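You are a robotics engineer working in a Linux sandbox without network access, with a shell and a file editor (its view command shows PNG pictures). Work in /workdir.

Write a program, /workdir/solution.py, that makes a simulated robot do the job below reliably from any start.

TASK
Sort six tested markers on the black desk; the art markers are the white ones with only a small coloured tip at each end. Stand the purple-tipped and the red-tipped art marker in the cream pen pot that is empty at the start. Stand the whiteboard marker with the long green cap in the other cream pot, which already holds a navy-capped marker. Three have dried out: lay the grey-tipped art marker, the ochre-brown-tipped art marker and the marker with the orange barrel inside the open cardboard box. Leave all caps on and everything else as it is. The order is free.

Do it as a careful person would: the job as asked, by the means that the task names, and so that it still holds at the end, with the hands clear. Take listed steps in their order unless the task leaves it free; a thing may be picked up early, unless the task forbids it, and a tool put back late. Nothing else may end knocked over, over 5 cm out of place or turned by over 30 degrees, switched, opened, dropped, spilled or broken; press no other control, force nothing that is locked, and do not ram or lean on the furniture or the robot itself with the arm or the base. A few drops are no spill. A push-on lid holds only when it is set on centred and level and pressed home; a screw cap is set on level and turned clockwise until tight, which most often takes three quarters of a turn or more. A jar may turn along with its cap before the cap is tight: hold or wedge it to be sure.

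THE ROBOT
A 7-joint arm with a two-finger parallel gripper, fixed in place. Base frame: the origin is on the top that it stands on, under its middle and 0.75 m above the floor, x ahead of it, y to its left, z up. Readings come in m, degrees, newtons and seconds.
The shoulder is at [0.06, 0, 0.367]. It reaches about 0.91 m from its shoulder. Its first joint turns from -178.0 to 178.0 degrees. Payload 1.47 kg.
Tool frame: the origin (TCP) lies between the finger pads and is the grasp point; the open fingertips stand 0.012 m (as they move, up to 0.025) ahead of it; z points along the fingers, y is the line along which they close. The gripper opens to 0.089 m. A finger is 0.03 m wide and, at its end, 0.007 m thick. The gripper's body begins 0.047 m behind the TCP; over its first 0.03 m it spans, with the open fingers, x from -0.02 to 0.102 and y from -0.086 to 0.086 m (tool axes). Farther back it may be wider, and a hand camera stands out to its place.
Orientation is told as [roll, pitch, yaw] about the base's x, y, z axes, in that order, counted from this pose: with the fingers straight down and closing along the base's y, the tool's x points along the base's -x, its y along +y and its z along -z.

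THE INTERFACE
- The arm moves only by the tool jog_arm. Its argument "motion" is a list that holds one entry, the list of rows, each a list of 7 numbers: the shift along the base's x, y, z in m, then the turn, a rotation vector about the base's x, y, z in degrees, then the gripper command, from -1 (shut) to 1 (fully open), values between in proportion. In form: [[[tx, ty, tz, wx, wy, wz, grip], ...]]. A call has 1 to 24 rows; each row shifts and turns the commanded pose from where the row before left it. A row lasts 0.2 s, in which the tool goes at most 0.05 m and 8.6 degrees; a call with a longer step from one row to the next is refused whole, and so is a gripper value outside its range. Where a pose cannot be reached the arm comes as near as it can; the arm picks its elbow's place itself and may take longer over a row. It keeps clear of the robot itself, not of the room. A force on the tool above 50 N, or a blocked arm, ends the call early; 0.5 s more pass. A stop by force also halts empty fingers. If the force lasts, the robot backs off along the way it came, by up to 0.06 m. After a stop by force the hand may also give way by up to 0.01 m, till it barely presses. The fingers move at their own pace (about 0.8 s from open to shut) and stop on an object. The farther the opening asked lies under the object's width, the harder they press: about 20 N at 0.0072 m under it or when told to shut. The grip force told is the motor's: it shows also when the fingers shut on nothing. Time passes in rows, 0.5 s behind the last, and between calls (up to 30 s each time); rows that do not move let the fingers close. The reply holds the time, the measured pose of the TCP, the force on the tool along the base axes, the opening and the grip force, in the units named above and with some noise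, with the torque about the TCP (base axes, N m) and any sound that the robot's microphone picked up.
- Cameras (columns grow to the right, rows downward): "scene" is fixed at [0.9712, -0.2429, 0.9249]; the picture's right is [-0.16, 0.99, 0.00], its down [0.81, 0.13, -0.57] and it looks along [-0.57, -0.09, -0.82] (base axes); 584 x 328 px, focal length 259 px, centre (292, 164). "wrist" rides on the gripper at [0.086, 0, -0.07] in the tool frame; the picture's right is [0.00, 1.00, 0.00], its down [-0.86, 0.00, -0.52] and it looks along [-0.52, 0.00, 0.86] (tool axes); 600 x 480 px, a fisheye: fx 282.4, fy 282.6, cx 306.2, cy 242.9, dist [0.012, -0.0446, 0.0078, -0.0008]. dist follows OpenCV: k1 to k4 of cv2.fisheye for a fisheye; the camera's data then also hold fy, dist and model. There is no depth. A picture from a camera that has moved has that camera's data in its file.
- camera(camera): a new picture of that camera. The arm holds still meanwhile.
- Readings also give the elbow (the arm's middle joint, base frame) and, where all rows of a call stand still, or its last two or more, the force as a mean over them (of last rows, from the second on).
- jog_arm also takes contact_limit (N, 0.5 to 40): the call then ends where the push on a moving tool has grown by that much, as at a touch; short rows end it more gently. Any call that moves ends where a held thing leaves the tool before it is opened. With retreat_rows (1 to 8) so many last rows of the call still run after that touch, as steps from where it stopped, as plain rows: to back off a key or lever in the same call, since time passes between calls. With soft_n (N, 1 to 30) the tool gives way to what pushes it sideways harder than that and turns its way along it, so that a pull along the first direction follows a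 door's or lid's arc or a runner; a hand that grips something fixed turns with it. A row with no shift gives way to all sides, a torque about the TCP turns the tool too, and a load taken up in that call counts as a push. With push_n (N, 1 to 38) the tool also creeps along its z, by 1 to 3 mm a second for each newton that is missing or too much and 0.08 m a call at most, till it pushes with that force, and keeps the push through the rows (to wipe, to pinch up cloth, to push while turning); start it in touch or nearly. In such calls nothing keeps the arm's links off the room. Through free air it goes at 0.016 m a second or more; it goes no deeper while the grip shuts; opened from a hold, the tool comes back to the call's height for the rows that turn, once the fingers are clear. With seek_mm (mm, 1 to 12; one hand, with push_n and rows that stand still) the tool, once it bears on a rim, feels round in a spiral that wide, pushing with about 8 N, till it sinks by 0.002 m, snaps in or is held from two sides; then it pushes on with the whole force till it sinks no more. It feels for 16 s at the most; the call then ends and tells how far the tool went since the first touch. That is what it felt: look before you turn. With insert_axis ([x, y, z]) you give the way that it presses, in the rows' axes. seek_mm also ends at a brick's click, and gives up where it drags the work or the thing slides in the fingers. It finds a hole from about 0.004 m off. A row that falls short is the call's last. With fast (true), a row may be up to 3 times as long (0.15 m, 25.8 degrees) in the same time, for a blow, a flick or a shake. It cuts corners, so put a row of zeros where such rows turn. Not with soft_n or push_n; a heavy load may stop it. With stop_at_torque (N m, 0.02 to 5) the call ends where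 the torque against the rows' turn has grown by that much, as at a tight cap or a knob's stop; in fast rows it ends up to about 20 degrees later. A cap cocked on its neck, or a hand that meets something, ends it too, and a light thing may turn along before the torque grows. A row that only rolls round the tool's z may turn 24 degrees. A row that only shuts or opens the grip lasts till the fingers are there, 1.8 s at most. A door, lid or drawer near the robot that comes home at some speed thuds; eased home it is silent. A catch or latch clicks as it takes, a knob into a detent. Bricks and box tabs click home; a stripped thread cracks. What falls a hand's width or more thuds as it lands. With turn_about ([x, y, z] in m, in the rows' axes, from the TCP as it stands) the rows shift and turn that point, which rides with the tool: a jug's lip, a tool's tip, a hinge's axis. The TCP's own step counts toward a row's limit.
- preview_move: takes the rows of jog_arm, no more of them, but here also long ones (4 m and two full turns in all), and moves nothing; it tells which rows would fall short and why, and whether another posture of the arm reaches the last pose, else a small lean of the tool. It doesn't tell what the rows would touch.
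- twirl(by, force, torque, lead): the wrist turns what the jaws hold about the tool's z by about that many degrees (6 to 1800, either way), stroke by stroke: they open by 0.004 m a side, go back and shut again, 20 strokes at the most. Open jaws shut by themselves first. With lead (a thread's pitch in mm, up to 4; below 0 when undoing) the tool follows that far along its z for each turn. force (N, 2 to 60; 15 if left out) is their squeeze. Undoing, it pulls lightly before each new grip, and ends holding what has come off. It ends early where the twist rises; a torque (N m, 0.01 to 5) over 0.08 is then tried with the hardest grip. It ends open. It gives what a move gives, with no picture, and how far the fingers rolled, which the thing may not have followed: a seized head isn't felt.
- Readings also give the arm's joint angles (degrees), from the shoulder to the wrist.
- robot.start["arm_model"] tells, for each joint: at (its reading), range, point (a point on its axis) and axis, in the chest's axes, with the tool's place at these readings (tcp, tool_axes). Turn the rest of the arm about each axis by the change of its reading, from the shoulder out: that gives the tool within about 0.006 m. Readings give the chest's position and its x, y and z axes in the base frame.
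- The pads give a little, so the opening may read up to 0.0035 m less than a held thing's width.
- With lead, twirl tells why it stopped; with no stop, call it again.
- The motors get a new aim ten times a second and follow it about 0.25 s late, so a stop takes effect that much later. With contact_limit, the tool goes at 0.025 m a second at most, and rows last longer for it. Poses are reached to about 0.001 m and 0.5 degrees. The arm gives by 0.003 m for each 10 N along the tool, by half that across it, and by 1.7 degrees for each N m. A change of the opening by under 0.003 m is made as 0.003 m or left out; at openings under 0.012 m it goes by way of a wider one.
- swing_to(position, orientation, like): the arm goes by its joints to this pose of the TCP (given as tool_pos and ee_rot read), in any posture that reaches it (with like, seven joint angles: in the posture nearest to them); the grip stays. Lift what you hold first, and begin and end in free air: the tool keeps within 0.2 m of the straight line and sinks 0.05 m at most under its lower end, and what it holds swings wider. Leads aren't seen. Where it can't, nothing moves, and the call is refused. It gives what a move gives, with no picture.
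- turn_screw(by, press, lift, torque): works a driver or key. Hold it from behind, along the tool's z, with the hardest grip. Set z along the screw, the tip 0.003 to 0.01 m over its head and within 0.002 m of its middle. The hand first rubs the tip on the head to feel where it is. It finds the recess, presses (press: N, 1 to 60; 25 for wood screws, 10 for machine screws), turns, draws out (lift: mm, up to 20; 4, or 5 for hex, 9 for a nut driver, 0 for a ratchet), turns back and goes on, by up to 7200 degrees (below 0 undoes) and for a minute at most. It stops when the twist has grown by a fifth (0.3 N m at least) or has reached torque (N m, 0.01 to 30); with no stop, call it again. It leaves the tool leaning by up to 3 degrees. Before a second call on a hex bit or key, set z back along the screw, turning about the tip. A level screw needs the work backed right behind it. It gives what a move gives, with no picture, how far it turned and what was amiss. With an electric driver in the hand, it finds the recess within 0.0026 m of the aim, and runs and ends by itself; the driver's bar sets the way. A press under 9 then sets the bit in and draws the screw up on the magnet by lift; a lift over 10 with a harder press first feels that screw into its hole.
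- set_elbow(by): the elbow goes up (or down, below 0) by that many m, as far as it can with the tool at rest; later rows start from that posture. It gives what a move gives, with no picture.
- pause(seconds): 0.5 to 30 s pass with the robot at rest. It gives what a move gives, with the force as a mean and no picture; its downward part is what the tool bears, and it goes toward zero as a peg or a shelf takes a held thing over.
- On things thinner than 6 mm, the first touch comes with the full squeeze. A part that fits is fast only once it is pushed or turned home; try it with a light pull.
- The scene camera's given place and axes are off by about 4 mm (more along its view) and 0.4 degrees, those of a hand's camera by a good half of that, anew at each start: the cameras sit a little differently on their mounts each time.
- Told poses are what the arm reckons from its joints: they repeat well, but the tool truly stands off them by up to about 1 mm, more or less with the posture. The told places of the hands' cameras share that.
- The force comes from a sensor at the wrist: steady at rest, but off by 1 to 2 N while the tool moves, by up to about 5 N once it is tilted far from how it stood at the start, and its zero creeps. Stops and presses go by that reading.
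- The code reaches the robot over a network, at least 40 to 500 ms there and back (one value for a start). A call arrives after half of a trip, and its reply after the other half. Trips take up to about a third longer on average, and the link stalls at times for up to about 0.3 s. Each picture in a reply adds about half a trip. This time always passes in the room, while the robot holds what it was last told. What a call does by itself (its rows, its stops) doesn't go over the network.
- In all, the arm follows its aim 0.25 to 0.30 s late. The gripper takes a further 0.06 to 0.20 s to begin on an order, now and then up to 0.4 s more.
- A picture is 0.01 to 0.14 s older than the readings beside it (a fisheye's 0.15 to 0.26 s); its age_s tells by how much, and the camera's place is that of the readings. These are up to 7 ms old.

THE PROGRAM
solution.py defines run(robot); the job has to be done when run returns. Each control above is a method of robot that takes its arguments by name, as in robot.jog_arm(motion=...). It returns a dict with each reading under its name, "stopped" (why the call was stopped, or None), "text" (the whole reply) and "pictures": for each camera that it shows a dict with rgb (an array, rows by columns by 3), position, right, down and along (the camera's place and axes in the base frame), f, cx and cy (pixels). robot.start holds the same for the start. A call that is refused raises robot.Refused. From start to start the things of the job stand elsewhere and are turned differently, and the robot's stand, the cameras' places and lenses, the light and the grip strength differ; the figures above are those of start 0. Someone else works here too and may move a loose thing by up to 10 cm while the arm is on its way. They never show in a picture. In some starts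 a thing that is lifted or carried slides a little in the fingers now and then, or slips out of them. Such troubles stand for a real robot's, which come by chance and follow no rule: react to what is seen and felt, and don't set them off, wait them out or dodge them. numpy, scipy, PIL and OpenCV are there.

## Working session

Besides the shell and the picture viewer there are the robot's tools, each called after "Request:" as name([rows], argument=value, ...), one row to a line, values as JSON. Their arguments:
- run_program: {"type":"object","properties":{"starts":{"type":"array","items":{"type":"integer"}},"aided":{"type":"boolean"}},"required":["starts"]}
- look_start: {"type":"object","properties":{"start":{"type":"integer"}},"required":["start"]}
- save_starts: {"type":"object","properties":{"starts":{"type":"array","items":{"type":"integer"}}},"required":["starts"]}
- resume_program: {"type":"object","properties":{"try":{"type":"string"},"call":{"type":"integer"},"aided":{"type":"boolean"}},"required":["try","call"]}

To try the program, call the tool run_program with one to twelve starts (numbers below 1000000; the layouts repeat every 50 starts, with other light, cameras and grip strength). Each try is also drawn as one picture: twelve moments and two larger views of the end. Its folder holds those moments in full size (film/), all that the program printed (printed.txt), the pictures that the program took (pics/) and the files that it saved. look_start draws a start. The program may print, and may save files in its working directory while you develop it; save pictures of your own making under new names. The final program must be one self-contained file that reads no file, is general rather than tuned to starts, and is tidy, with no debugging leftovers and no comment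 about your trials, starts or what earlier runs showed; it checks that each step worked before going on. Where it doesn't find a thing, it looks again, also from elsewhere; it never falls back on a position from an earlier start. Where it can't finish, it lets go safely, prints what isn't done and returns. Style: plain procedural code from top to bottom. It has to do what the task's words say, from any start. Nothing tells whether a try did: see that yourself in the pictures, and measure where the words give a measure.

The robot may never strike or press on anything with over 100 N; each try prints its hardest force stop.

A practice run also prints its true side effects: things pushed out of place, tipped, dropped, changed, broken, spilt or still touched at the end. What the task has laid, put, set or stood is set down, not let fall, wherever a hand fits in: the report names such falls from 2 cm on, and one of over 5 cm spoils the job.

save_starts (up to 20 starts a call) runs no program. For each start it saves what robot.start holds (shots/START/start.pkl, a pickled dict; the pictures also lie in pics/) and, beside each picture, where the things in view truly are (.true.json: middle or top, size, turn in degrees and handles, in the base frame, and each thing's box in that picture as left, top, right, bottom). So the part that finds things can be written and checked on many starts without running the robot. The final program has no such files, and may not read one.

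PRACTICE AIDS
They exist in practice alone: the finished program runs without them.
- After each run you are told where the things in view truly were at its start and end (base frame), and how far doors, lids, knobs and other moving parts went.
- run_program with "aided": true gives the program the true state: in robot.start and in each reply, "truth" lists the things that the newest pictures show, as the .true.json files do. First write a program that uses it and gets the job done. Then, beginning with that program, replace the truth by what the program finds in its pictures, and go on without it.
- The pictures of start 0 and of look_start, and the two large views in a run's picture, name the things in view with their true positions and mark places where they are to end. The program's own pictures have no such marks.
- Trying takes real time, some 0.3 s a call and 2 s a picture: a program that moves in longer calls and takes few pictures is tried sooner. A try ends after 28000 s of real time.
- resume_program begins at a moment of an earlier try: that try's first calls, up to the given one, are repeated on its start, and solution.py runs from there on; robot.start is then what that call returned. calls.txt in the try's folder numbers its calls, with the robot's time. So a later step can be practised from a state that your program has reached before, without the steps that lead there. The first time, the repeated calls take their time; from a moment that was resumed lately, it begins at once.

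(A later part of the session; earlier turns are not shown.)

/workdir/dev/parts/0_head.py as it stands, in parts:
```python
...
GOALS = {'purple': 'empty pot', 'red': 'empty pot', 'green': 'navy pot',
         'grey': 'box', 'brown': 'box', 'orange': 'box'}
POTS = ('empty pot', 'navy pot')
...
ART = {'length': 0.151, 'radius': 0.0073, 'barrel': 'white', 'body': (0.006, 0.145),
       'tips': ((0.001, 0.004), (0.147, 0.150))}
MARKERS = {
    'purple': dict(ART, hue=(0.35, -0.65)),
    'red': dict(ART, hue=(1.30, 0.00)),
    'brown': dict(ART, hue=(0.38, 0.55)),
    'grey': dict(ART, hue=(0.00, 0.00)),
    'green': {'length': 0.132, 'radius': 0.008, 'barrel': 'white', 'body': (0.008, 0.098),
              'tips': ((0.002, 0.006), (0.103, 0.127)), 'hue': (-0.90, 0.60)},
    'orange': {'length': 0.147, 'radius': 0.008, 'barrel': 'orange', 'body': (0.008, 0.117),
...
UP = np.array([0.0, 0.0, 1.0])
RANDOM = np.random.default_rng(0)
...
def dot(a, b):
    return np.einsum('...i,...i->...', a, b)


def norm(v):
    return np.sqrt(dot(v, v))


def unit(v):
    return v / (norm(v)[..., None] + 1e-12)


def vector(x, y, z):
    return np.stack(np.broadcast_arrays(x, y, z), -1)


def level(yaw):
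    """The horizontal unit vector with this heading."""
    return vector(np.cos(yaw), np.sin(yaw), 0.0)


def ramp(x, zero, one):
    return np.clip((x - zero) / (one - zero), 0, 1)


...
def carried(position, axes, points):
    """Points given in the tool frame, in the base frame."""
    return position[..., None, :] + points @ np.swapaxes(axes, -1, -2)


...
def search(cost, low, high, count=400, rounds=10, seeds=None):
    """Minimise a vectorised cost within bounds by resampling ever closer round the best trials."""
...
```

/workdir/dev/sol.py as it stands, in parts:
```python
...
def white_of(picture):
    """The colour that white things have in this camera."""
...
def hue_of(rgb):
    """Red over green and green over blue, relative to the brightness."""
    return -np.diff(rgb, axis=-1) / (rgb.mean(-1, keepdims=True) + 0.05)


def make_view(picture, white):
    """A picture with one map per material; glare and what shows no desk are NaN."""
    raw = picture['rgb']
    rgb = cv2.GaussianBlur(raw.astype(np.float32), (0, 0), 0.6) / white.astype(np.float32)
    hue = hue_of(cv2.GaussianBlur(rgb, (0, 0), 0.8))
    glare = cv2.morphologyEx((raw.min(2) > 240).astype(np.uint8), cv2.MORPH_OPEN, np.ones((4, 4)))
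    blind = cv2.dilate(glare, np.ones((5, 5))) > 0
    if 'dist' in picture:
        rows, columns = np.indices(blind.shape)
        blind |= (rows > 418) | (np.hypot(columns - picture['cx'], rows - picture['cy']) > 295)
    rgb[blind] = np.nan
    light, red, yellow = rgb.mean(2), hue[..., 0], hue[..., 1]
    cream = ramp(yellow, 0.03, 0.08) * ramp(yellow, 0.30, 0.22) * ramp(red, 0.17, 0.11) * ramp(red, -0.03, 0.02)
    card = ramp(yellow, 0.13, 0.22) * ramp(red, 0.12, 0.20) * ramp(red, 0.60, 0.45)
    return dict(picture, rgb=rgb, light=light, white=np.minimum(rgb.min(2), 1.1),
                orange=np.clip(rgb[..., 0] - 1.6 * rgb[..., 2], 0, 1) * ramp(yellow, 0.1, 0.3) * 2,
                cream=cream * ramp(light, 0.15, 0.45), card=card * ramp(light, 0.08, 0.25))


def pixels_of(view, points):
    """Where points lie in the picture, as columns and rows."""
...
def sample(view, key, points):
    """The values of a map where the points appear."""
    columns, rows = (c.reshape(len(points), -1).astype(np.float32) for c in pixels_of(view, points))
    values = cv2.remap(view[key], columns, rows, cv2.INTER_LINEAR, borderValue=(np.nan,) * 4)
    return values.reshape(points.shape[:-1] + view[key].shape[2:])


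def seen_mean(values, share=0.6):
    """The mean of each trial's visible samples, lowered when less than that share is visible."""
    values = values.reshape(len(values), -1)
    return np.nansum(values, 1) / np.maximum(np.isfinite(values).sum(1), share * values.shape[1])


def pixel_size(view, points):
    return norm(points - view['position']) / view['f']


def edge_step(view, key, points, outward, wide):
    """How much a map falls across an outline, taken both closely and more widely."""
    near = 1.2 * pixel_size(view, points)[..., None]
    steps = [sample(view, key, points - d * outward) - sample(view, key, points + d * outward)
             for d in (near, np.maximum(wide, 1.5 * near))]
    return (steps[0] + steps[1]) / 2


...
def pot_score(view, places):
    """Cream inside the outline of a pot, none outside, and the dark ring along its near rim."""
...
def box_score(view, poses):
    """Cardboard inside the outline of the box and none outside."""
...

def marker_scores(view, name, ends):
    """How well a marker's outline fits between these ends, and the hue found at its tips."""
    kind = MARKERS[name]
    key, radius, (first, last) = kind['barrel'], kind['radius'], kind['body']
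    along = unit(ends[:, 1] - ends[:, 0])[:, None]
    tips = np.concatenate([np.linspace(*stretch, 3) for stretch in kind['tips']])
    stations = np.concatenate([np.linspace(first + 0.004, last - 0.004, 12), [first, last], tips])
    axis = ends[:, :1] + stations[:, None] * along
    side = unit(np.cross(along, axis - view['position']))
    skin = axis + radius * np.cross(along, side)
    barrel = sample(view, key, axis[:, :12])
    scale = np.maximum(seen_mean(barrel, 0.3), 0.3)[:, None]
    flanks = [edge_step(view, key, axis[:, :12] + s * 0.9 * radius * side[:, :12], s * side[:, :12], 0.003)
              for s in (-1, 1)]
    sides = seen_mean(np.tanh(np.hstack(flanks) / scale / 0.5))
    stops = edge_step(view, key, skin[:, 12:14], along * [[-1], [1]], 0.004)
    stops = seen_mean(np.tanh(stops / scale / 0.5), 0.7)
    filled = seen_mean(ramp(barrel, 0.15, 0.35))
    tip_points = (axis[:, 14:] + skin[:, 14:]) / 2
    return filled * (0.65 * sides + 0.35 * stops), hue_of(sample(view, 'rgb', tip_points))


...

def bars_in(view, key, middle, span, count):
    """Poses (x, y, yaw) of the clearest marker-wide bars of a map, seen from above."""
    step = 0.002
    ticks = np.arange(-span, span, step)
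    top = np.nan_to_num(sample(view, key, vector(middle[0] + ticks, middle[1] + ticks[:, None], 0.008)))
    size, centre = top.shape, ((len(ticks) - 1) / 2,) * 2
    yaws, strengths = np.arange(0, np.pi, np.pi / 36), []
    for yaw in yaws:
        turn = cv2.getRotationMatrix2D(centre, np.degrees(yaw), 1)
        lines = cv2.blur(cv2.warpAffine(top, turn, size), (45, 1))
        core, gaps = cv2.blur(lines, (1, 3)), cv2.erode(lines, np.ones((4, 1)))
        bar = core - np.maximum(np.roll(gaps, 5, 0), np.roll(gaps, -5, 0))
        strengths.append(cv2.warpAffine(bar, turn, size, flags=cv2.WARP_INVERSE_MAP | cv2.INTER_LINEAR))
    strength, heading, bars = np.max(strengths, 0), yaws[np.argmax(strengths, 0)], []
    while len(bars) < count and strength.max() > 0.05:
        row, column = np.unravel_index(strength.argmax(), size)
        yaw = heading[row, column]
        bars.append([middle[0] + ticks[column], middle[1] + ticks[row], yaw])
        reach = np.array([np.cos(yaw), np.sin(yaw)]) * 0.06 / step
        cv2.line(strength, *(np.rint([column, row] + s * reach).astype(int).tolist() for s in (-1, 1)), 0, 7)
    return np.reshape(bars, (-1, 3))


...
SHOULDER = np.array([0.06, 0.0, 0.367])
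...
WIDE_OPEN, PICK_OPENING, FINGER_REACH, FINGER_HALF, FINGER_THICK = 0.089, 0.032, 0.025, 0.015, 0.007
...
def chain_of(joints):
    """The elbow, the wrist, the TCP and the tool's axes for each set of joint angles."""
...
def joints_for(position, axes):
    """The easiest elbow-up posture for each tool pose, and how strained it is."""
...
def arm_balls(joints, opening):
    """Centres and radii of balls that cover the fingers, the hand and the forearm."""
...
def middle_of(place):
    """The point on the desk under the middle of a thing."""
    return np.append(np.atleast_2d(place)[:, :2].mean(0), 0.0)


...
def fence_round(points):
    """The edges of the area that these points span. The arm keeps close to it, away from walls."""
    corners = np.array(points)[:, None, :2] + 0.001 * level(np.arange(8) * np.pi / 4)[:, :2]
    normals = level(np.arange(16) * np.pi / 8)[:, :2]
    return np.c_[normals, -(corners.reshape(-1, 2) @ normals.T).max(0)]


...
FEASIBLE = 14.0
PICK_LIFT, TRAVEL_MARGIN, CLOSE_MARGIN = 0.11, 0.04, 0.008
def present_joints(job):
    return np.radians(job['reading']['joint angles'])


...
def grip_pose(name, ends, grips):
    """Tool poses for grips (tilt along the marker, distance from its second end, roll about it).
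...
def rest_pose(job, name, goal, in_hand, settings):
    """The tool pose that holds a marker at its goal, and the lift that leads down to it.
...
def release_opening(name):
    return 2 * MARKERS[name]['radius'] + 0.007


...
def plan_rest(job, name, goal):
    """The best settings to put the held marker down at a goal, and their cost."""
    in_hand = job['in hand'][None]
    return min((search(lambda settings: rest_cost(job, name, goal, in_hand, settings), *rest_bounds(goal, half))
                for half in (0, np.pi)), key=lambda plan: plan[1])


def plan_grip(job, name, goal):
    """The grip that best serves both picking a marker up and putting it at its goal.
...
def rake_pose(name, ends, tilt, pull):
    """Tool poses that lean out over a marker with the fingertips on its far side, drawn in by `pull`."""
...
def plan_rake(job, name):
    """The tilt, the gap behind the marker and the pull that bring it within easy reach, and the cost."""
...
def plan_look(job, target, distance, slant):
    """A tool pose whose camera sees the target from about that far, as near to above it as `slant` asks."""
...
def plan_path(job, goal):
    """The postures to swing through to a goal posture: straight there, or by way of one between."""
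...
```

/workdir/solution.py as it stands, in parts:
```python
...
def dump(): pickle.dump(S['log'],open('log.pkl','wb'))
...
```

```bash
cd /workdir; python3 - <<'E'
s=open('dev/parts/0_head.py').read()
s=s.replace("hue=(0.35, -0.65)","hue=(0.25, -0.50)").replace("hue=(1.30, 0.00)","hue=(1.05, 0.00)").replace("hue=(0.38, 0.55)","hue=(0.25, 0.40)").replace("'hue': (-0.90, 0.60)","'hue': (-0.68, 0.50)")
s+='''def polish(score, poses, spans):
    """Improve many poses at once, one coordinate after the other, in ever finer steps."""
    for share in (1, 0.4, 0.15, 0.05):
        for step in share * np.diag(spans):
            trials = poses[:, None] + np.linspace(-1, 1, 11)[:, None] * step
            scores = score(trials.reshape(-1, len(spans))).reshape(len(poses), -1)
            poses = trials[np.arange(len(poses)), scores.argmax(1)]
    return poses, scores.max(1)


'''
open('dev/parts/0_head.py','w').write(s)
s=open('dev/parts/1_see.py').read()
s=s.replace('''def make_view(picture, white):
    """A picture with one map per material; glare and what shows no desk are NaN."""''','''def make_view(picture, white, balls=()):
    """A picture with one map per material; glare and what the hand or these balls hide are NaN."""''')
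s=s.replace('''    blind = cv2.dilate(glare, np.ones((5, 5))) > 0
''','''    blind = cv2.dilate(glare, np.ones((5, 5)))
    for centre, radius in balls:
        cv2.circle(blind, np.rint(pixels_of(picture, centre)).astype(int).tolist(), int(radius / pixel_size(picture, centre)), 1, -1)
    blind = blind > 0
''')
a=s.index('def marker_scores');b=s.index('def bars_in')
s=s[:a]+'''def marker_score(view, name, ends):
    """How well a marker's barrel fits between these ends: its flanks and where it stops."""
    kind = MARKERS[name]
    key, radius, (first, last) = kind['barrel'], kind['radius'], kind['body']
    along = unit(ends[:, 1] - ends[:, 0])[:, None]
    axis = ends[:, :1] + np.append(np.linspace(first + 0.004, last - 0.004, 12), [first, last])[:, None] * along
    side = unit(np.cross(along, axis - view['position']))
    barrel = sample(view, key, axis[:, :12])
    scale = np.maximum(seen_mean(barrel, 0.3), 0.3)[:, None] / 2
    flanks = [edge_step(view, key, axis[:, :12] + 0.9 * radius * s, s, 0.003) for s in (side[:, :12], -side[:, :12])]
    skin = axis[:, 12:] + radius * np.cross(along, side[:, 12:])
    stops = edge_step(view, key, skin, along * [[-1], [1]], 0.004)
    outline = 0.65 * seen_mean(np.tanh(np.hstack(flanks) / scale)) + 0.35 * seen_mean(np.tanh(stops / scale), 0.7)
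    return seen_mean(ramp(barrel, 0.15, 0.35)) * outline


def tip_hues(view, name, ends):
    """The hues found at three places on each of a marker's two tips."""
    kind = MARKERS[name]
    along = unit(ends[:, 1] - ends[:, 0])[:, None]
    axis = ends[:, :1] + np.concatenate([np.linspace(*stretch, 3) for stretch in kind['tips']])[:, None] * along
    facing = np.cross(along, unit(np.cross(along, axis - view['position'])))
    return hue_of(sample(view, 'rgb', axis + 0.5 * kind['radius'] * facing)).reshape(-1, 2, 3, 2)


def hue_match(name, hues):
    """How far hues are those of a marker's tips, from 0 to 1. Blur may have paled them."""
    wanted = np.array(MARKERS[name]['hue'])
    if not wanted.any():
        return ramp(norm(hues), 0.20, 0.11)
    return ramp(norm(hues) / norm(wanted), 0.2, 0.5) * ramp(dot(unit(hues), unit(wanted)), 0.80, 0.93)


def tip_score(view, name, ends):
    """How well the colour of a marker's tips is found at these ends."""
    hues = tip_hues(view, name, ends)
    strongest = np.take_along_axis(hues, np.nan_to_num(norm(hues)).argmax(2)[..., None, None], 2)
    return seen_mean(hue_match(name, strongest), 0.7)


def lying(name, poses, floor):
    """The ends of a marker at each pose: x, y, heading, shift along it, and pitch with one end on the floor."""
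    x, y, heading, shift, pitch = poses.T
    half, radius = MARKERS[name]['length'] / 2, MARKERS[name]['radius']
    middle = vector(x, y, floor + radius + half * np.abs(np.sin(pitch))) + shift[:, None] * level(heading)
    along = np.cos(pitch)[:, None] * level(heading) + np.sin(pitch)[:, None] * UP
    return middle[:, None] + along[:, None] * [[-half], [half]]


'''+s[b:]
open('dev/parts/1_see.py','w').write(s)
E
cat > dev/parts/2_find.py <<'E'
# ---------------------------------------------------------------- finding things in a view

def places_showing(view, key, middle, span, height, share):
    """The points of a grid on the desk above which this map is strong enough."""
    grid = middle[:2] + np.mgrid[-span:span:0.008, -span:span:0.008].reshape(2, -1).T
    ring = vector(grid[:, 0], grid[:, 1], height)[:, None] + 0.022 * level(np.arange(6.0))
    return grid[np.concatenate([seen_mean(sample(view, key, part), 0.3) for part in np.array_split(ring, 4)]) > share]


def best_fits(score, poses, spans, count, apart):
    """The best few of these poses, each polished and with its score, the best first."""
    if not len(poses):
        return []
    scores = np.concatenate([score(part) for part in np.array_split(poses, len(poses) // 4000 + 1)])
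    seeds = []
    for _ in range(count):
        seeds.append(poses[scores.argmax()])
        scores[norm(poses[:, :2] - seeds[-1][:2]) < apart] = -1
    fits = []
    for pose, value in sorted(zip(*polish(score, np.array(seeds), spans)), key=lambda fit: -fit[1]):
        if all(norm(pose[:2] - other[:2]) > apart for other, _ in fits):
            fits.append((pose, value))
    return fits


def pots_in(view, middle, span):
    places = places_showing(view, 'cream', middle, span, 0.1, 0.15)
    return best_fits(lambda trials: pot_score(view, trials), places, [0.01, 0.01], 5, 0.08)


def boxes_in(view, middle, span):
    places = places_showing(view, 'card', middle, span, 0.04, 0.4)
    poses = np.vstack([np.c_[places, np.full(len(places), yaw)] for yaw in np.arange(18) * np.pi / 18])
    return best_fits(lambda trials: box_score(view, trials), poses, [0.01, 0.01, 0.12], 3, 0.1)


def marker_in(view, name, middle, span, floor=0.0):
    """The ends of the best match for a marker lying round about the middle, and its score."""
    bars = bars_in(view, MARKERS[name]['barrel'], middle, span, int(120 * span))
    if not len(bars):
        return None, 0.0
    seeds = np.array([[x, y, yaw + half, shift, 0] for x, y, yaw in bars for half in (0, np.pi)
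                      for shift in np.arange(-0.06, 0.061, 0.003)])

    def score(poses):
        ends = lying(name, poses, floor)
        return marker_score(view, name, ends) * (0.6 + 0.4 * tip_score(view, name, ends)) - 0.5 * np.abs(poses[:, 4])

    scores = score(seeds).reshape(len(bars), -1)
    seeds = seeds.reshape(len(bars), -1, 5)[np.arange(len(bars)), scores.argmax(1)]
    poses, _ = polish(score, seeds[np.argsort(-scores.max(1))[:10]], [0.003, 0.003, 0.06, 0.006, 0.0])
    ends = lying(name, poses, floor)
    scores = marker_score(view, name, ends) * tip_score(view, name, ends)
    return ends[scores.argmax()], scores.max()


def held_in(view, name, position, axes, expected):
    """Where a held marker is in the tool frame, allowing that it has slid and turned between the pads."""
    along = unit(expected[1] - expected[0])
    pivot = expected[0] + dot([0, 0, 0.018] - expected[0], along) * along

    def ends_for(changes):
        slide, turn, sink, aside = changes.T
        ends = expected - pivot + slide[:, None, None] * along
        ends = ends @ Rotation.from_rotvec(np.outer(turn, [0, -1, 0])).as_matrix()
        return ends + pivot + sink[:, None, None] * np.cross(along, [0, 1, 0]) + aside[:, None, None] * [0, 1, 0]

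    def cost(changes):
        ends = carried(position, axes, ends_for(changes))
        return (0.08 * norm(changes / [0.03, 0.3, 0.006, 0.01])
                - marker_score(view, name, ends) - 0.3 * tip_score(view, name, ends))

    bounds = np.array([0.04, 0.6, 0.005, 0.003])
    change, value = search(cost, -bounds, bounds, seeds=RANDOM.normal(size=(200, 4)) * bounds * [0.1, 0.1, 0.2, 0.5])
    return ends_for(change[None])[0] - [0, change[3], 0], -value


def standing_in(view, name, pot):
    """The ends of a marker that stands in a pot, and its score."""
    return None, 0.0


E
cat > dev/parts/5_move.py <<'E'
# ---------------------------------------------------------------- moving and looking

def tool_pose(job):
    axes = Rotation.from_euler('xyz', job['reading']['ee_rot'], degrees=True).as_matrix() * [-1, 1, -1]
    return np.array(job['reading']['tool_pos']), axes


def has_reached(job, position, axes):
    here, now = tool_pose(job)
    return norm(position - here) < 0.004 and np.abs(axes - now).max() < 0.04


def grip_command(job):
    return -1.0 if job['held'] else 2 * job['opening'] / WIDE_OPEN - 1


def move(job, position, axes, **options):
    """Take the tool straight to a pose. True if it got there."""
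    here, now = tool_pose(job)
    shift, turn = position - here, Rotation.from_matrix(axes @ now.T).as_rotvec(degrees=True)
    count = int(np.clip(np.ceil(max(norm(shift) / (0.005 if options else 0.025), norm(turn) / 5)), 2, 24))
    row = np.append(np.append(shift, turn) / count, grip_command(job)).tolist()
    job['reading'] = job['robot'].jog_arm(motion=[[row] * count], **options)
    return not job['reading']['stopped'] and has_reached(job, position, axes)


def lift(job, shift):
    position, axes = tool_pose(job)
    return move(job, position + shift, axes)


def work_fingers(job):
    job['reading'] = job['robot'].jog_arm(motion=[[[0, 0, 0, 0, 0, 0, grip_command(job)]]])


def open_to(job, opening):
    if job['held'] or opening != job['opening']:
        job['held'], job['opening'] = None, opening
        work_fingers(job)


def swing(job, joints):
    _, _, position, axes = (part[0] for part in chain_of(joints[None]))
    orientation = Rotation.from_matrix(axes * [-1, 1, -1]).as_euler('xyz', degrees=True)
    try:
        job['reading'] = job['robot'].swing_to(position=position.tolist(), orientation=orientation.tolist(),
                                               like=np.degrees(joints).tolist())
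    except job['robot'].Refused:
        return False
    return not job['reading']['stopped']


def travel(job, position, axes):
    """Take the tool through free air to a pose, in stages that keep it near their chords. True if it got there."""
    for posture in plan_path(job, joints_for(position[None], axes[None])[0][0]):
        start = present_joints(job)
        points = chain_of(np.linspace(start, posture, 11))[2]
        bow = norm(points - np.linspace(points[0], points[-1], 11)).max()
        sag = min(points[0, 2], points[-1, 2]) - points[:, 2].min()
        for joints in np.linspace(start, posture, 2 + int(max(bow / 0.15, sag / 0.035)))[1:]:
            if not swing(job, joints):
                return False
    return has_reached(job, position, axes)


def picture_of(job, camera):
    job['reading'] = job['robot'].pause(seconds=0.5)
    return job['robot'].camera(camera=camera)['pictures'][camera]


def view_past_hand(job, picture):
    """A view of a wrist picture that leaves out what the fingers and a held marker hide."""
    centres, radii = arm_balls(present_joints(job)[None], job['reading']['gripper_width'])
    balls = [(centre, radius) for centre, radius in zip(centres[0], radii) if radius < 0.015]
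    if job['held']:
        balls += [(centre, 0.009) for centre in np.linspace(*carried(*tool_pose(job), job['in hand']), 30)]
    return make_view(picture, job['white'], balls)


def look_at(job, target, distance, attempt=0):
    """A wrist view of a target, from another side on each further attempt."""
    if not job['held']:
        open_to(job, WIDE_OPEN)
    travel(job, *plan_look(job, target, distance, 0.4 * min(attempt, 1) * level(2.4 * attempt)))
    return view_past_hand(job, picture_of(job, 'wrist'))


E
cat > dev/parts/6_know.py <<'E'
# ---------------------------------------------------------------- keeping track of things

def note_container(job, view, goal, span=0.14):
    """Find a pot or the box near where it was last seen. What stands or lies in it moves along."""
    world = job['world']
    if goal == 'box':
        fits = [place for place, score in boxes_in(view, world[goal], span) if score > 0.5]
    else:
        other = world[POTS[1 - POTS.index(goal)]]
        fits = [place for place, score in pots_in(view, world[goal], span) if score > 0.35 and norm(place - other) > 0.06]
    if not fits:
        return False
    place = min(fits, key=lambda fit: norm(fit[:2] - world[goal][:2]))
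    if goal == 'box':
        place[2] -= np.pi * np.round((place[2] - world[goal][2]) / np.pi)
    for name in contents_of(job, goal):
        world[name] = world[name] + middle_of(place) - middle_of(world[goal])
    world[goal] = place
    return True


def contents_of(job, goal):
    return [name for name in job['world'] if name in job['done'] and GOALS[name] == goal or (name, goal) == ('navy', 'navy pot')]


def note_marker(job, view, name, middle, span):
    """Find a marker that lies round about the middle."""
    ends, score = marker_in(view, name, middle, span)
    if score > 0.55:
        job['world'][name] = ends
    return score > 0.55


def note_held(job, picture):
    """Measure how the held marker sits in the fingers. Returns how far an end is from where it was thought to be."""
    ends, score = held_in(make_view(picture, job['white']), job['held'], *tool_pose(job), job['in hand'])
    if score < 0.4:
        return 0.0
    change, job['in hand'] = norm(ends - job['in hand']).max(), ends
    return change


def find_containers(job):
    """Find the two pots and the box in the scene camera, and confirm them with the wrist camera."""
    world = job['world']
    picture = picture_of(job, 'scene')
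    scene = make_view(picture, white_of(picture))
    pots, boxes = pots_in(scene, SHOULDER, 1.0), boxes_in(scene, SHOULDER, 1.0)
    world['navy pot'], world['empty pot'], world['box'] = pots[0][0], pots[1][0], boxes[0][0]
    return True


def update_fence(job):
    job['fence'] = fence_round([SHOULDER] + [middle_of(place) for place in job['world'].values()])


def find_markers(job, names, places):
    """Look at one place after the other until these markers are found. Any other that shows is noted too."""
    for attempt, place in enumerate(places):
        view = look_at(job, place, 0.36, attempt)
        waiting = [name for name in GOALS if name not in job['done']]
        seen = [name for name in waiting if note_marker(job, view, name, place, 0.3)]
        names = [name for name in names if name not in seen]
        update_fence(job)
        if not names:
            return True
    return False


def check_goal(job, goal, name):
    """Look into a pot or the box. True if the marker is in it as it should be."""
    view = look_at(job, middle_of(job['world'][goal]) + (0.1 if goal in POTS else 0.02) * UP, 0.24)
    return note_container(job, view, goal)


E
cat > dev/parts/7_job.py <<'E'
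# ---------------------------------------------------------------- the steps of the job

def is_holding(job):
    return abs(job['reading']['gripper_width'] - 2 * MARKERS[job['held']]['radius'] + 0.001) < 0.004


def hover_over(job, name, position, axes):
    """Go to a pose above a marker and see it from there. True if it still lies as it did."""
    before = job['world'][name]
    open_to(job, PICK_OPENING)
    if not travel(job, position, axes):
        return False
    if not note_marker(job, view_past_hand(job, picture_of(job, 'wrist')), name, middle_of(before), 0.1):
        return False
    if MARKERS[name]['body'] == ART['body'] and dot(np.diff(job['world'][name], axis=0), np.diff(before, axis=0)) < 0:
        job['world'][name] = job['world'][name][::-1]
    return norm(job['world'][name] - before).max() < 0.015


def rake_in(job, name):
    """Draw a marker that is too far off for a grip toward the robot with the fingertips."""
    (tilt, gap, pull), cost = plan_rake(job, name)
    (position,), (axes,), outward = rake_pose(name, job['world'][name], tilt, -gap)
    if cost > FEASIBLE or not hover_over(job, name, position + 0.1 * UP - 0.01 * outward, axes):
        return
    ends = job['world'][name]
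    for share, drawn, height in ((1, -gap, 0.03), (1, -gap, 0), (0.7, 0.03, 0), (0.45, 0.015 + pull / 2, 0), (0.2, pull, 0)):
        (position,), (axes,), _ = rake_pose(name, ends, share * tilt, drawn)
        move(job, position + height * UP, axes, contact_limit=12 if drawn > 0 else 4)
        if job['reading']['stopped'] and drawn > 0:
            break
    lift(job, 0.12 * UP)
    job['world'][name] = ends - pull * outward


def pick_up(job, name, way, grip):
    """Take a marker with this grip and lift it. True if it is in the fingers."""
    (position,), (axes,) = grip_pose(name, job['world'][name][::way], grip[None])
    if not hover_over(job, name, position + PICK_LIFT * UP, axes):
        return False
    ends = job['world'][name]
    (position,), (axes,) = grip_pose(name, ends[::way], grip[None])
    if move(job, position + 0.04 * UP, axes):
        move(job, position, axes, contact_limit=4)
    if has_reached(job, position, axes):
        job['held'], job['opening'] = name, 2 * MARKERS[name]['radius']
        work_fingers(job)
        here, now = tool_pose(job)
        job['in hand'] = (ends - here) @ now * [1, 0, 1]
        job['picked at'] = np.append(middle_of(ends)[:2], np.arctan2(*(ends[1] - ends[0])[1::-1]))
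    if not job['held'] or not is_holding(job):
        open_to(job, PICK_OPENING)
    move(job, position + PICK_LIFT * UP, axes)
    if job['held'] and is_holding(job):
        note_held(job, picture_of(job, 'wrist'))
    return bool(job['held'])


def put_down(job, goal):
    """Set the held marker down at a goal, or back on the desk. True if it was let go there."""
    name = job['held']
    for attempt in range(4):
        if goal != 'desk' and is_holding(job):
            view = look_at(job, middle_of(job['world'][goal]) + (0.1 if goal in POTS else 0.02) * UP, 0.3, attempt)
            if not note_container(job, view, goal):
                continue
        if not is_holding(job):
            return False
        settings, cost = plan_rest(job, name, goal)
        if cost > FEASIBLE + 6 and goal != 'desk':
            return False
        (position,), (axes,), (rise,) = rest_pose(job, name, goal, job['in hand'][None], settings[None])
        if not travel(job, position + rise, axes) or not is_holding(job):
            continue
        picture, before = picture_of(job, 'wrist'), (position, axes)
        note_held(job, picture)
        if goal == 'box' and not note_container(job, view_past_hand(job, picture), goal):
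            continue
        (position,), (axes,), (rise,) = rest_pose(job, name, goal, job['in hand'][None], settings[None])
        if norm(position - before[0]) > 0.02 or np.abs(axes - before[1]).max() > 0.1:
            continue
        if move(job, position + 0.9 * rise, axes):
            move(job, position, axes, contact_limit=3)
        if not is_holding(job):
            lift(job, position + rise - tool_pose(job)[0])
            return False
        picture = picture_of(job, 'wrist')
        if norm(tool_pose(job)[0] - position) < 0.018:
            job['world'][name] = carried(*tool_pose(job), job['in hand'])
            open_to(job, release_opening(name))
        move(job, position + rise, axes)
        if not job['held']:
            return True
    return False


def sort_marker(job, name):
    """One attempt to bring a marker to its goal. True if it is seen there afterwards."""
    goal = GOALS[name]
    way, grip, cost = plan_grip(job, name, goal)
    if cost > FEASIBLE and norm(middle_of(job['world'][name])[:2] - SHOULDER[:2]) > 0.7:
        rake_in(job, name)
    elif pick_up(job, name, way, grip):
        if put_down(job, goal):
            if check_goal(job, goal, name):
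                return True
        elif is_holding(job):
            put_down(job, 'desk')
        else:
            job['world'][name] = job['world'][name] + middle_of(tool_pose(job)[0]) - middle_of(job['world'][name])
            open_to(job, WIDE_OPEN)
    find_markers(job, [name], [middle_of(job['world'][name])] * 3)
    return False


def run(robot):
    job = {'robot': robot, 'reading': robot.start, 'white': white_of(robot.start['pictures']['wrist']),
           'world': {}, 'done': set(), 'held': None, 'opening': WIDE_OPEN}
    world = job['world']
    find_containers(job)
    update_fence(job)
    check_goal(job, 'navy pot', 'navy')
    check_goal(job, 'empty pot', None)
    check_goal(job, 'box', None)
    find_markers(job, GOALS, [(1 - share) * middle_of(world['empty pot']) + share * middle_of(world['box']) for share in (0.4, 0.15, 0.6)])
    attempts = dict.fromkeys(GOALS, 0)
    while waiting := [name for name in GOALS if name in world and name not in job['done'] and attempts[name] < 5]:
        name = min(waiting, key=lambda name: norm(middle_of(world[name]) - SHOULDER))
        attempts[name] += 1
        if sort_marker(job, name):
            job['done'].add(name)
    for name in GOALS:
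        if name not in job['done']:
            print(f'Not done: the {name} marker is not in the {GOALS[name]}.')
E
cat > dev/wrap.py <<'E'


# ================= development wrapper (not part of the final program)
import pickle as _pk, time as _time, copy as _copy, traceback as _tb
np.set_printoptions(precision=3, suppress=True, linewidth=220)
_KEY={'purple':'purple-tipped art marker','red':'red-tipped art marker','brown':'brown-tipped art marker','grey':'grey-tipped art marker','green':'green-capped Fernsteep whiteboard marker','orange':'orange permanent marker','empty pot':'front pen pot','navy pot':'back pen pot','box':'cardboard box'}
_D={'log':[],'truth':{},'stack':[],'job':None}
class _Robot:
    def __init__(s,r): s.r=r;s.start=r.start;s.Refused=r.Refused;s.n=0;s.note(r.start)
    def note(s,x):
        for t in x.get('truth') or []:
            if 'centre' in t:_D['truth'][t['name']]=t
    def __getattr__(s,k):
        def call(**kw):
            s.n+=1
            try: x=getattr(s.r,k)(**kw)
            except s.Refused as e: _p('REFUSED',k,str(e)[:300]);raise
            s.note(x);job=_D['job']
            if k=='camera':
                _D['log'].append(dict(call=s.n,stack=list(_D['stack']),picture=x['pictures'][kw['camera']],truth=x.get('truth'),job=_copy.deepcopy({a:({c:d for c,d in b.items() if c!='pictures'} if a=='reading' else b) for a,b in job.items() if a!='robot'})))
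                _p('picture',len(_D['log'])-1,kw['camera'])
            elif k=='swing_to':
                d=np.array(x['joint angles'])-kw['like']
                _p('swing',np.array(x['tool_pos']),np.round(x['joint angles']),'w %.4f'%x['gripper_width'],'OFF %s'%np.round(d) if np.abs(d).max()>12 else '','STOP '+x['stopped'] if x['stopped'] else '')
            elif k=='jog_arm':
                _p('jog',np.array(x['tool_pos']),np.round(x['joint angles']),'w %.4f'%x['gripper_width'],'F',np.array(x['wrist_force']),'STOP '+x['stopped'] if x['stopped'] else '','REACH' if 'reach' in x['text'] else '')
            if k!='camera':
                for l in x['text'].split('\n'):
                    if 'sound' in l or 'heard' in l or 'thud' in l:_p('SOUND',l)
            return x
        return call
def _p(*a):
    j=_D['job'];print('%3d %5.1f'%(j['robot'].n,j['reading']['clock']) if j else '',' '*len(_D['stack']),*a)
def _short(v):
    if isinstance(v,dict):return '.'
    if isinstance(v,np.ndarray):return str(np.round(v,3).tolist()) if v.size<8 else 'arr'
    if isinstance(v,(tuple,list)):return '('+', '.join(_short(x) for x in v)+')'
    if isinstance(v,float):return '%.3f'%v
    return str(v)
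def _err(job,n):
    t=_D['truth'].get(_KEY.get(n))
    if not t or n not in job['world']:return ''
    w=job['world'][n];c=np.array(t['centre'])
    if n in MARKERS:
        if job['held']==n:w=carried(*tool_pose(job),job['in hand'])
        a=unit(w[1]-w[0]);m=w.mean(0)-a*{'green':0.005,'orange':0.0028}.get(n,0)
        return 'ERR mm %s yaw %.1f tilt %.0f/%s'%(np.round(1e3*(m-c),1),(np.degrees(np.arctan2(a[1],a[0]))-t['yaw'])%180-90,np.degrees(np.arccos(a[2])),t['tilt'])
    return 'ERR mm %s'%np.round(1e3*(w[:2]-c[:2]),1)+(' yaw %.1f'%((np.degrees(w[2])-t['yaw']+90)%180-90) if n=='box' else '')
def _wrap(fname,enter):
    f=globals()[fname]
    def g(*a,**k):
        if isinstance(a[0],dict) and 'robot' in a[0]:_D['job']=a[0]
        names=[x for x in a if isinstance(x,str)]
        if enter:_p('>',fname,*names)
        _D['stack'].append((fname,*names))
        try:r=f(*a,**k)
        finally:_D['stack'].pop()
        e=''
        if fname.startswith('note_'):e=_err(_D['job'],names[0] if names else _D['job']['held'])
        if fname!='look_at':_p('<',fname,*names,_short(r),e)
        return r
    globals()[fname]=g
for _n in 'find_containers find_markers check_goal hover_over rake_in pick_up put_down sort_marker look_at'.split():_wrap(_n,True)
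for _n in 'note_container note_marker note_held note_standing plan_grip plan_rest plan_rake marker_in held_in standing_in'.split():
    if _n in globals():_wrap(_n,False)
_run=run
def run(robot):
    t0=_time.time()
    try:_run(_Robot(robot))
    except Exception:print('CRASH',_tb.format_exc())
    finally:
        _pk.dump(_D['log'],open('log.pkl','wb'));print('cpu %.0f real %.0f'%(_time.process_time(),_time.time()-t0))
E
cat > dev/stub.py <<'E'


_fc=find_containers
def find_containers(job):
    _fc(job);w=job['world'];b=np.array(_D['truth']['back pen pot']['centre'][:2])
    if norm(w['navy pot']-b)>norm(w['empty pot']-b):w['navy pot'],w['empty pot']=w['empty pot'],w['navy pot']
E
cat > dev/build.sh <<'E'
cd /workdir; cat dev/parts/*.py > dev/sol.py
case "$1" in
 dev) cat dev/sol.py dev/wrap.py > solution.py;;
 stub) cat dev/sol.py dev/stub.py dev/wrap.py > solution.py;;
 final) cp dev/sol.py solution.py;;
esac
E
sh dev/build.sh stub; python3 -c "import solution"
```

```text
(no output)
```

Request:
run_program(starts=[2], aided=true)

```text
start 2: the program ran to its end; ended at 734 s after 501 calls; force stops 0; side effects: permanent orange was dropped, not set down; picture: runs/007_start2/film.png
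truly, at the start (base frame, m): purple-tipped art marker middle [0.64, 0.07, 0.007], turned 0.0 degrees; front pen pot middle [0.86, 0.247, 0.057], turned 159.0 degrees; green-capped Fernsteep whiteboard marker middle [0.73, 0.082, 0.008], turned 0.0 degrees; back pen pot middle [0.807, 0.378, 0.057], turned 20.0 degrees; brown-tipped art marker middle [0.82, 0.03, 0.007], turned 0.0 degrees; cardboard box top [0.283, 0.102, 0.003], turned 137.0 degrees; orange permanent marker middle [0.56, 0.082, 0.008], turned 0.0 degrees; grey-tipped art marker middle [0.89, 0.03, 0.007], turned 0.0 degrees; red-tipped art marker middle [0.69, -0.06, 0.007], turned 90.0 degrees; cardboard box middle [0.283, 0.102, 0.023], turned 137.0 degrees
truly, at the end (base frame, m): purple-tipped art marker middle [0.87, 0.251, 0.079], turned -67.0 degrees; front pen pot middle [0.86, 0.247, 0.057], turned 159.0 degrees; green-capped Fernsteep whiteboard marker middle [0.73, 0.083, 0.008], turned 103.0 degrees; back pen pot middle [0.807, 0.378, 0.057], turned 20.0 degrees; brown-tipped art marker middle [0.82, 0.03, 0.007], turned 0.0 degrees; cardboard box top [0.283, 0.102, 0.003], turned 137.0 degrees; orange permanent marker middle [0.572, 0.109, 0.008], turned -165.0 degrees; grey-tipped art marker middle [0.89, 0.03, 0.007], turned 0.0 degrees; red-tipped art marker middle [0.847, 0.237, 0.079], turned -67.0 degrees; fine end cap middle [0.847, 0.237, 0.14], turned -67.0 degrees; fine end cap middle [0.87, 0.251, 0.14], turned -67.0 degrees; marker cap middle [0.831, 0.403, 0.118], turned 0.0 degrees; navy-capped Dolmiska whiteboard marker middle [0.823, 0.378, 0.066], turned 0.0 degrees; chisel end cap middle [0.847, 0.237, 0.019], turned 113.0 degrees; chisel end cap middle [0.869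, 0.251, 0.019], turned 113.0 degrees; black-capped Inkwold pocket-clip whiteboard marker middle [0.696, 0.454, 0.008], turned 1.0 degrees
07]], 0.280) 
498 730.3    < note_marker purple False ERR mm [-3.  -1.4  3.1] yaw 66.5 tilt 179/0
498 730.3     < marker_in red ([[0.817, 0.292, 0.007], [0.885, 0.157, 0.007]], 0.148) 
498 730.3    < note_marker red False ERR mm [-281.8  224.2  -71.7] yaw 68.7 tilt 90/0
498 730.3     < marker_in green ([[0.82, -0.001, 0.008], [0.819, 0.131, 0.008]], 0.000) 
498 730.3    < note_marker green False ERR mm [-1.  -3.4  0. ] yaw 0.3 tilt 90/90
498 730.3     < marker_in grey ([[0.89, -0.05, 0.007], [0.89, 0.101, 0.007]], 0.835) 
498 730.3    < note_marker grey True ERR mm [-0.4 -4.7  0.3] yaw 0.0 tilt 90/90
498 730.3     < marker_in brown ([[0.82, -0.049, 0.007], [0.819, 0.102, 0.007]], 0.888) 
498 730.3    < note_marker brown True ERR mm [-0.2 -3.6  0.3] yaw 0.2 tilt 90/90
498 730.3     < marker_in orange ([[0.564, 0.176, 0.008], [0.578, 0.03, 0.008]], 0.548) 
498 730.3    < note_marker orange False ERR mm [-2.  -2.5  0. ] yaw -9.5 tilt 90/90
498 730.3    > look_at
499 730.3     swing [0.786 0.301 0.246] [ 30.  62.  -8.  42. -13.  58.  -2.] w 0.0889  
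501 733.8     picture 121 wrist
501 733.8     < marker_in purple ([[0.64, 0.535, 0.007], [0.643, 0.384, 0.007]], 0.104) 
501 733.8    < note_marker purple False ERR mm [-3.  -1.4  3.1] yaw 66.5 tilt 179/0
501 733.8     < marker_in red ([[0.679, 0.336, 0.007], [0.673, 0.487, 0.007]], 0.324) 
501 733.8    < note_marker red False ERR mm [-281.8  224.2  -71.7] yaw 68.7 tilt 90/0
501 733.8     < marker_in green ([[0.685, 0.069, 0.008], [0.813, 0.1, 0.008]], 0.873) 
501 733.8    < note_marker green True ERR mm [14.2  0.   0. ] yaw 0.5 tilt 90/90
501 733.8     < marker_in grey ([[0.89, -0.05, 0.007], [0.89, 0.101, 0.007]], 0.850) 
501 733.8    < note_marker grey True ERR mm [ 0.  -4.3  0.3] yaw -0.0 tilt 90/90
501 733.8     < marker_in brown ([[0.82, -0.049, 0.007], [0.82, 0.102, 0.007]], 0.514) 
501 733.8    < note_marker brown False ERR mm [-0.2 -3.6  0.3] yaw 0.2 tilt 90/90
501 733.8     < marker_in orange ([[0.575, 0.05, 0.008], [0.561, 0.197, 0.008]], 0.302) 
501 733.8    < note_marker orange False ERR mm [-2.  -2.5  0. ] yaw -9.5 tilt 90/90
501 733.8   < find_markers False 
501 733.8  < sort_marker purple False 
Not done: the purple marker is not in the empty pot.
Not done: the red marker is not in the empty pot.
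Not done: the green marker is not in the navy pot.
Not done: the grey marker is not in the box.
Not done: the brown marker is not in the box.
Not done: the orange marker is not in the box.
cpu 179 real 897
```

```bash
cd /workdir; head -150 runs/007_start2/printed.txt | cut -c1-200
```

```text
  0   0.0  > find_containers
  2   1.1   picture 0 scene
  2   1.1  < find_containers None 
  2   1.1  > check_goal navy pot navy
  2   1.1   > look_at
  3   1.1    swing [0.532 0.265 0.177] [ 52.  40. -17.  88. -13.  73. -81.] w 0.0889  
  4   4.2    swing [0.768 0.325 0.244] [ 22.  58.   1.  48.   9.  55. -28.] w 0.0889  
  6   7.1    picture 1 wrist
  6   7.1   < note_container navy pot False ERR mm [  3.1 -10.3]
  6   7.1  < check_goal navy pot navy False 
  6   7.1  > check_goal empty pot
  6   7.1   > look_at
  7   7.1    swing [0.816 0.204 0.244] [ 14.  62.  -2.  42.  10.  58. -25.] w 0.0889  
  9   9.4    picture 2 wrist
  9   9.4   < note_container empty pot False ERR mm [ 3.1 -8.5]
  9   9.4  < check_goal empty pot False 
  9   9.4  > check_goal box
  9   9.4   > look_at
 10   9.4    swing [0.333 0.059 0.165] [  10.   -7.   -6.  154.   15.   49. -150.] w 0.0889  
 12  14.0    picture 3 wrist
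 12  14.0   < note_container box True ERR mm [ 0.4 -2.8] yaw -0.3
 12  14.0  < check_goal box True 
 12  14.0  > find_markers
 12  14.0   > look_at
 13  14.0    swing [0.635 0.126 0.264] [ -1.  26.   8.  95.  18.  60. -98.] w 0.0889  
 15  17.3    picture 4 wrist
 15  17.3    < marker_in purple ([[0.639, 0.143, 0.007], [0.639, -0.008, 0.007]], 0.874) 
 15  17.3   < note_marker purple True ERR mm [-0.9 -2.7  0.3] yaw -0.1 tilt 90/90
 15  17.3    < marker_in red ([[0.614, -0.063, 0.007], [0.765, -0.063, 0.007]], 0.920) 
 15  17.3   < note_marker red True ERR mm [-0.6 -2.6  0.3] yaw 0.0 tilt 90/90
 15  17.3    < marker_in green ([[0.73, 0.019, 0.008], [0.731, 0.151, 0.008]], 0.875) 
 15  17.3   < note_marker green True ERR mm [ 0.5 -1.8  0. ] yaw -0.0 tilt 90/90
 15  17.3    < marker_in grey ([[0.639, -0.017, 0.007], [0.639, 0.134, 0.007]], 0.571) 
 15  17.3   < note_marker grey True ERR mm [-250.8   28.     0.3] yaw 0.1 tilt 90/90
 15  17.3    < marker_in brown ([[0.559, 0.161, 0.007], [0.559, 0.01, 0.007]], 0.342) 
 15  17.3   < note_marker brown False 
 15  17.3    < marker_in orange ([[0.56, 0.133, 0.008], [0.559, -0.014, 0.008]], 0.692) 
 15  17.3   < note_marker orange True ERR mm [ -0.6 -19.9   0. ] yaw -0.7 tilt 90/90
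 15  17.3   > look_at
 16  17.3    swing [0.787 0.127 0.252] [  2.  60.   3.  43.  21.  72. -21.] w 0.0889  
 18  21.7    picture 5 wrist
 18  21.7    < marker_in purple ([[0.641, 0.145, 0.007], [0.639, -0.006, 0.007]], 0.443) 
 18  21.7   < note_marker purple False ERR mm [-0.9 -2.7  0.3] yaw -0.1 tilt 90/90
 18  21.7    < marker_in red ([[0.616, -0.064, 0.007], [0.767, -0.063, 0.007]], 0.429) 
 18  21.7   < note_marker red False ERR mm [-0.6 -2.6  0.3] yaw 0.0 tilt 90/90
 18  21.7    < marker_in green ([[0.73, 0.125, 0.008], [0.73, -0.007, 0.008]], 0.574) 
 18  21.7   < note_marker green True ERR mm [ -0.3 -18.4   0. ] yaw 0.0 tilt 90/90
 18  21.7    < marker_in grey ([[0.89, -0.049, 0.007], [0.89, 0.102, 0.007]], 0.843) 
 18  21.7   < note_marker grey True ERR mm [-0.  -3.8  0.3] yaw 0.0 tilt 90/90
 18  21.7    < marker_in brown ([[0.82, 0.102, 0.007], [0.82, -0.049, 0.007]], 0.887) 
 18  21.7   < note_marker brown True ERR mm [ 0.3 -3.4  0.3] yaw -0.0 tilt 90/90
 18  21.7    < marker_in orange ([[0.558, 0.134, 0.008], [0.562, -0.013, 0.008]], 0.879) 
 18  21.7   < note_marker orange True ERR mm [ -0. -19.   0.] yaw 1.3 tilt 90/90
 18  21.7  < find_markers True 
 18  21.7  > sort_marker orange
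 18  21.7   < plan_grip orange box (-1, [0.177, 0.073, -0.004], 1.634) 
 18  21.7   > pick_up orange
 18  21.7    > hover_over orange
 19  21.7     jog [0.787 0.127 0.252] [  2.  60.   3.  43.  21.  72. -22.] w 0.0317 F [-0.3 -0.6  0. ]  
 20  26.4     swing [0.56  0.058 0.139] [ 19.  24. -10. 119.  -9.  39. 106.] w 0.0317  
 22  30.8     picture 6 wrist
 22  30.8      < marker_in orange ([[0.559, 0.01, 0.008], [0.559, 0.157, 0.008]], 0.851) 
 22  30.8     < note_marker orange True ERR mm [-0.9 -0.8  0. ] yaw 0.0 tilt 90/90
 22  30.8    < hover_over orange False 
 22  30.8   < pick_up orange False 
 22  30.8   > find_markers
 22  30.8    > look_at
 23  30.8     jog [0.56  0.059 0.139] [ 19.  24. -10. 119.  -9.  39. 106.] w 0.0889 F [ 0.   0.  -0.1]  
 24  32.4     swing [0.557 0.141 0.266] [ 31.  17.  -9. 106. -17.  65. 119.] w 0.0889  
 26  35.0     picture 7 wrist
 26  35.0     < marker_in purple ([[0.639, -0.008, 0.007], [0.639, 0.143, 0.007]], 0.896) 
 26  35.0    < note_marker purple True ERR mm [-0.5 -2.4  0.3] yaw 0.0 tilt 90/90
 26  35.0     < marker_in red ([[0.615, -0.062, 0.007], [0.766, -0.062, 0.007]], 0.902) 
 26  35.0    < note_marker red True ERR mm [ 0.5 -2.3  0.3] yaw 0.2 tilt 90/90
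 26  35.0     < marker_in green ([[0.731, 0.125, 0.008], [0.731, -0.007, 0.008]], 0.875) 
 26  35.0    < note_marker green True ERR mm [  1.2 -17.6   0. ] yaw 0.2 tilt 90/90
 26  35.0     < marker_in grey ([[0.642, -0.063, 0.007], [0.793, -0.062, 0.007]], 0.671) 
 26  35.0    < note_marker grey True ERR mm [-172.1  -92.5    0.3] yaw -89.6 tilt 90/90
 26  35.0     < marker_in brown ([[0.821, -0.048, 0.007], [0.821, 0.103, 0.007]], 0.903) 
 26  35.0    < note_marker brown True ERR mm [ 1.1 -2.3  0.3] yaw -0.1 tilt 90/90
 26  35.0     < marker_in orange ([[0.561, 0.008, 0.008], [0.559, 0.155, 0.008]], 0.839) 
 26  35.0    < note_marker orange True ERR mm [-0.  -3.4  0. ] yaw 0.7 tilt 90/90
 26  35.0   < find_markers True 
 26  35.0  < sort_marker orange False 
 26  35.0  > sort_marker orange
 26  35.0   < plan_grip orange box (1, [0.165, 0.075, 0.007], 1.640) 
 26  35.0   > pick_up orange
 26  35.0    > hover_over orange
 27  35.0     jog [0.557 0.141 0.266] [ 31.  18.  -9. 106. -17.  65. 119.] w 0.0319 F [ 0.1 -0.2  0.1]  
 28  39.9     swing [0.56  0.078 0.139] [ 21.  25. -10. 119.  -8.  39. 108.] w 0.0319  
 30  42.3     picture 8 wrist
 30  42.3      < marker_in orange ([[0.559, 0.01, 0.008], [0.558, 0.157, 0.008]], 0.852) 
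 30  42.3     < note_marker orange True ERR mm [-1.4 -1.5  0. ] yaw 0.5 tilt 90/90
 30  42.3    < hover_over orange True 
 31  42.3    jog [0.559 0.081 0.068] [ 21.  34.  -9. 118.  -8.  30. 110.] w 0.0319 F [ 0.5 -0.1 -0.1]  
 32  43.7    jog [0.558 0.08  0.028] [ 20.  40.  -8. 117.  -9.  26. 111.] w 0.0319 F [ 0.2 -0.1  0.1]  
 33  45.9    jog [0.558 0.08  0.028] [ 20.  40.  -8. 117.  -9.  26. 111.] w 0.0156 F [0.1 0.  0.1]  
 34  47.1    jog [0.558 0.08  0.138] [ 21.  24.  -9. 119.  -9.  39. 109.] w 0.0156 F [ 0.   0.4 -0.1]  
 36  49.8    picture 9 wrist
 36  49.8     < held_in orange ([[0.066, 0.0, 0.038], [-0.076, 0.0, -0.0]], 0.796) 
 36  49.8    < note_held 0.008 ERR mm [ 0.1 -3.7  0.5] yaw 0.2 tilt 84/90
 36  49.8   < pick_up orange True 
 36  49.8   > put_down box
 36  49.8    > look_at
 37  49.8     swing [0.316 0.149 0.217] [ 34.  -8.   1. 144.  -8.  64. 160.] w 0.0156  
 39  52.9     picture 10 wrist
 39  52.9    < note_container box True ERR mm [-0.1 -3.2] yaw -0.1
 39  52.9    < plan_rest orange box ([0.0, 0.02, 3.166, 0.004, -0.192], 1.625) 
 40  52.9    REFUSED swing_to it found no way there; nothing moved
 40  52.9    > look_at
 41  52.9     swing [0.382 0.085 0.206] [ 22.   9. -12. 127.   8.  74. 141.] w 0.0156  
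 43  56.7     picture 11 wrist
 43  56.7    < note_container box True ERR mm [-2.8 -0.3] yaw -0.5
 43  56.7    < plan_rest orange box ([0.0, 0.02, 3.181, 0.004, -0.202], 1.627) 
 44  56.7    REFUSED swing_to it found no way there; nothing moved
 44  56.7    > look_at
 45  56.7     swing [0.317 0.145 0.225] [ 54. -14. -23. 147.  -8.  62. -96.] w 0.0156  
 47  64.8     picture 12 wrist
 47  64.8    < note_container box True ERR mm [-1.7 -1.5] yaw -0.3
 47  64.8    < plan_rest orange box ([0.0, 0.02, 3.161, 0.004, -0.2], 1.633) 
 48  64.8    swing [0.27  0.088 0.13 ] [  25.   -8.   -8.  162.   10.   43. -127.] w 0.0156  
 50  68.5    picture 13 wrist
 50  68.5     < held_in orange ([[0.065, 0.0, 0.039], [-0.077, 0.0, 0.001]], 0.936) 
 50  68.5    < note_held 0.001 ERR mm [-1.1  0.3 -0.6] yaw -0.4 tilt 90/96
 50  68.5    < note_container box False ERR mm [-1.7 -1.5] yaw -0.3
 50  68.5    > look_at
 51  68.5     REFUSED swing_to it found no way there; nothing moved
 53  70.0     picture 14 wrist
 53  70.0    < note_container box False ERR mm [-1.7 -1.5] yaw -0.3
 53  70.0   < put_down box False 
 53  70.0   > put_down desk
 53  70.0    < plan_rest orange desk ([-0.0, 0.0, -0.702, 0.0, -0.0], 0.015) 
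 54  70.0    REFUSED swing_to it found no way there; nothing moved
 54  70.0    < plan_rest orange desk ([-0.0, 0.0, -0.684, 0.0, 0.002], 0.015) 
 55  70.0    REFUSED swing_to it found no way there; nothing moved
 55  70.0    < plan_rest orange desk ([-0.0, -0.0, -0.691, 0.0, 0.0], 0.015) 
 56  70.0    REFUSED swing_to it found no way there; nothing moved
 56  70.0    < plan_rest orange desk ([0.0, 0.0, -0.695, 0.0, 0.0], 0.015) 
 57  70.0    REFUSED swing_to it found no way there; nothing moved
 57  70.0   < put_down desk False 
 57  70.0   > find_markers
 57  70.0    > look_at
 58  70.0     swing [0.541 0.026 0.263] [ 14.   4. -18. 126.  28.  49. -96.] w 0.0156  
 60  78.3     picture 15 wrist
 60  78.3     < marker_in purple ([[0.639, -0.007, 0.007], [0.639, 0.144, 0.007]], 0.887) 
 60  78.3    < note_marker purple True ERR mm [-0.9 -1.9  0.3] yaw -0.1 tilt 90/90
 60  78.3     < marker_in red ([[0.614, -0.062, 0.007], [0.765, -0.061, 0.007]], 0.890) 
 60  78.3    < note_marker red True ERR mm [-0.2 -1.4  0.3] yaw 0.1 tilt 90/90
 60  78.3     < marker_in green ([[0.731, 0.125, 0.008], [0.73, -0.007, 0.008]], 0.877) 
 60  78.3    < note_marker green True ERR mm [  0.6 -17.7   0. ] yaw -0.3 tilt 90/90
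```

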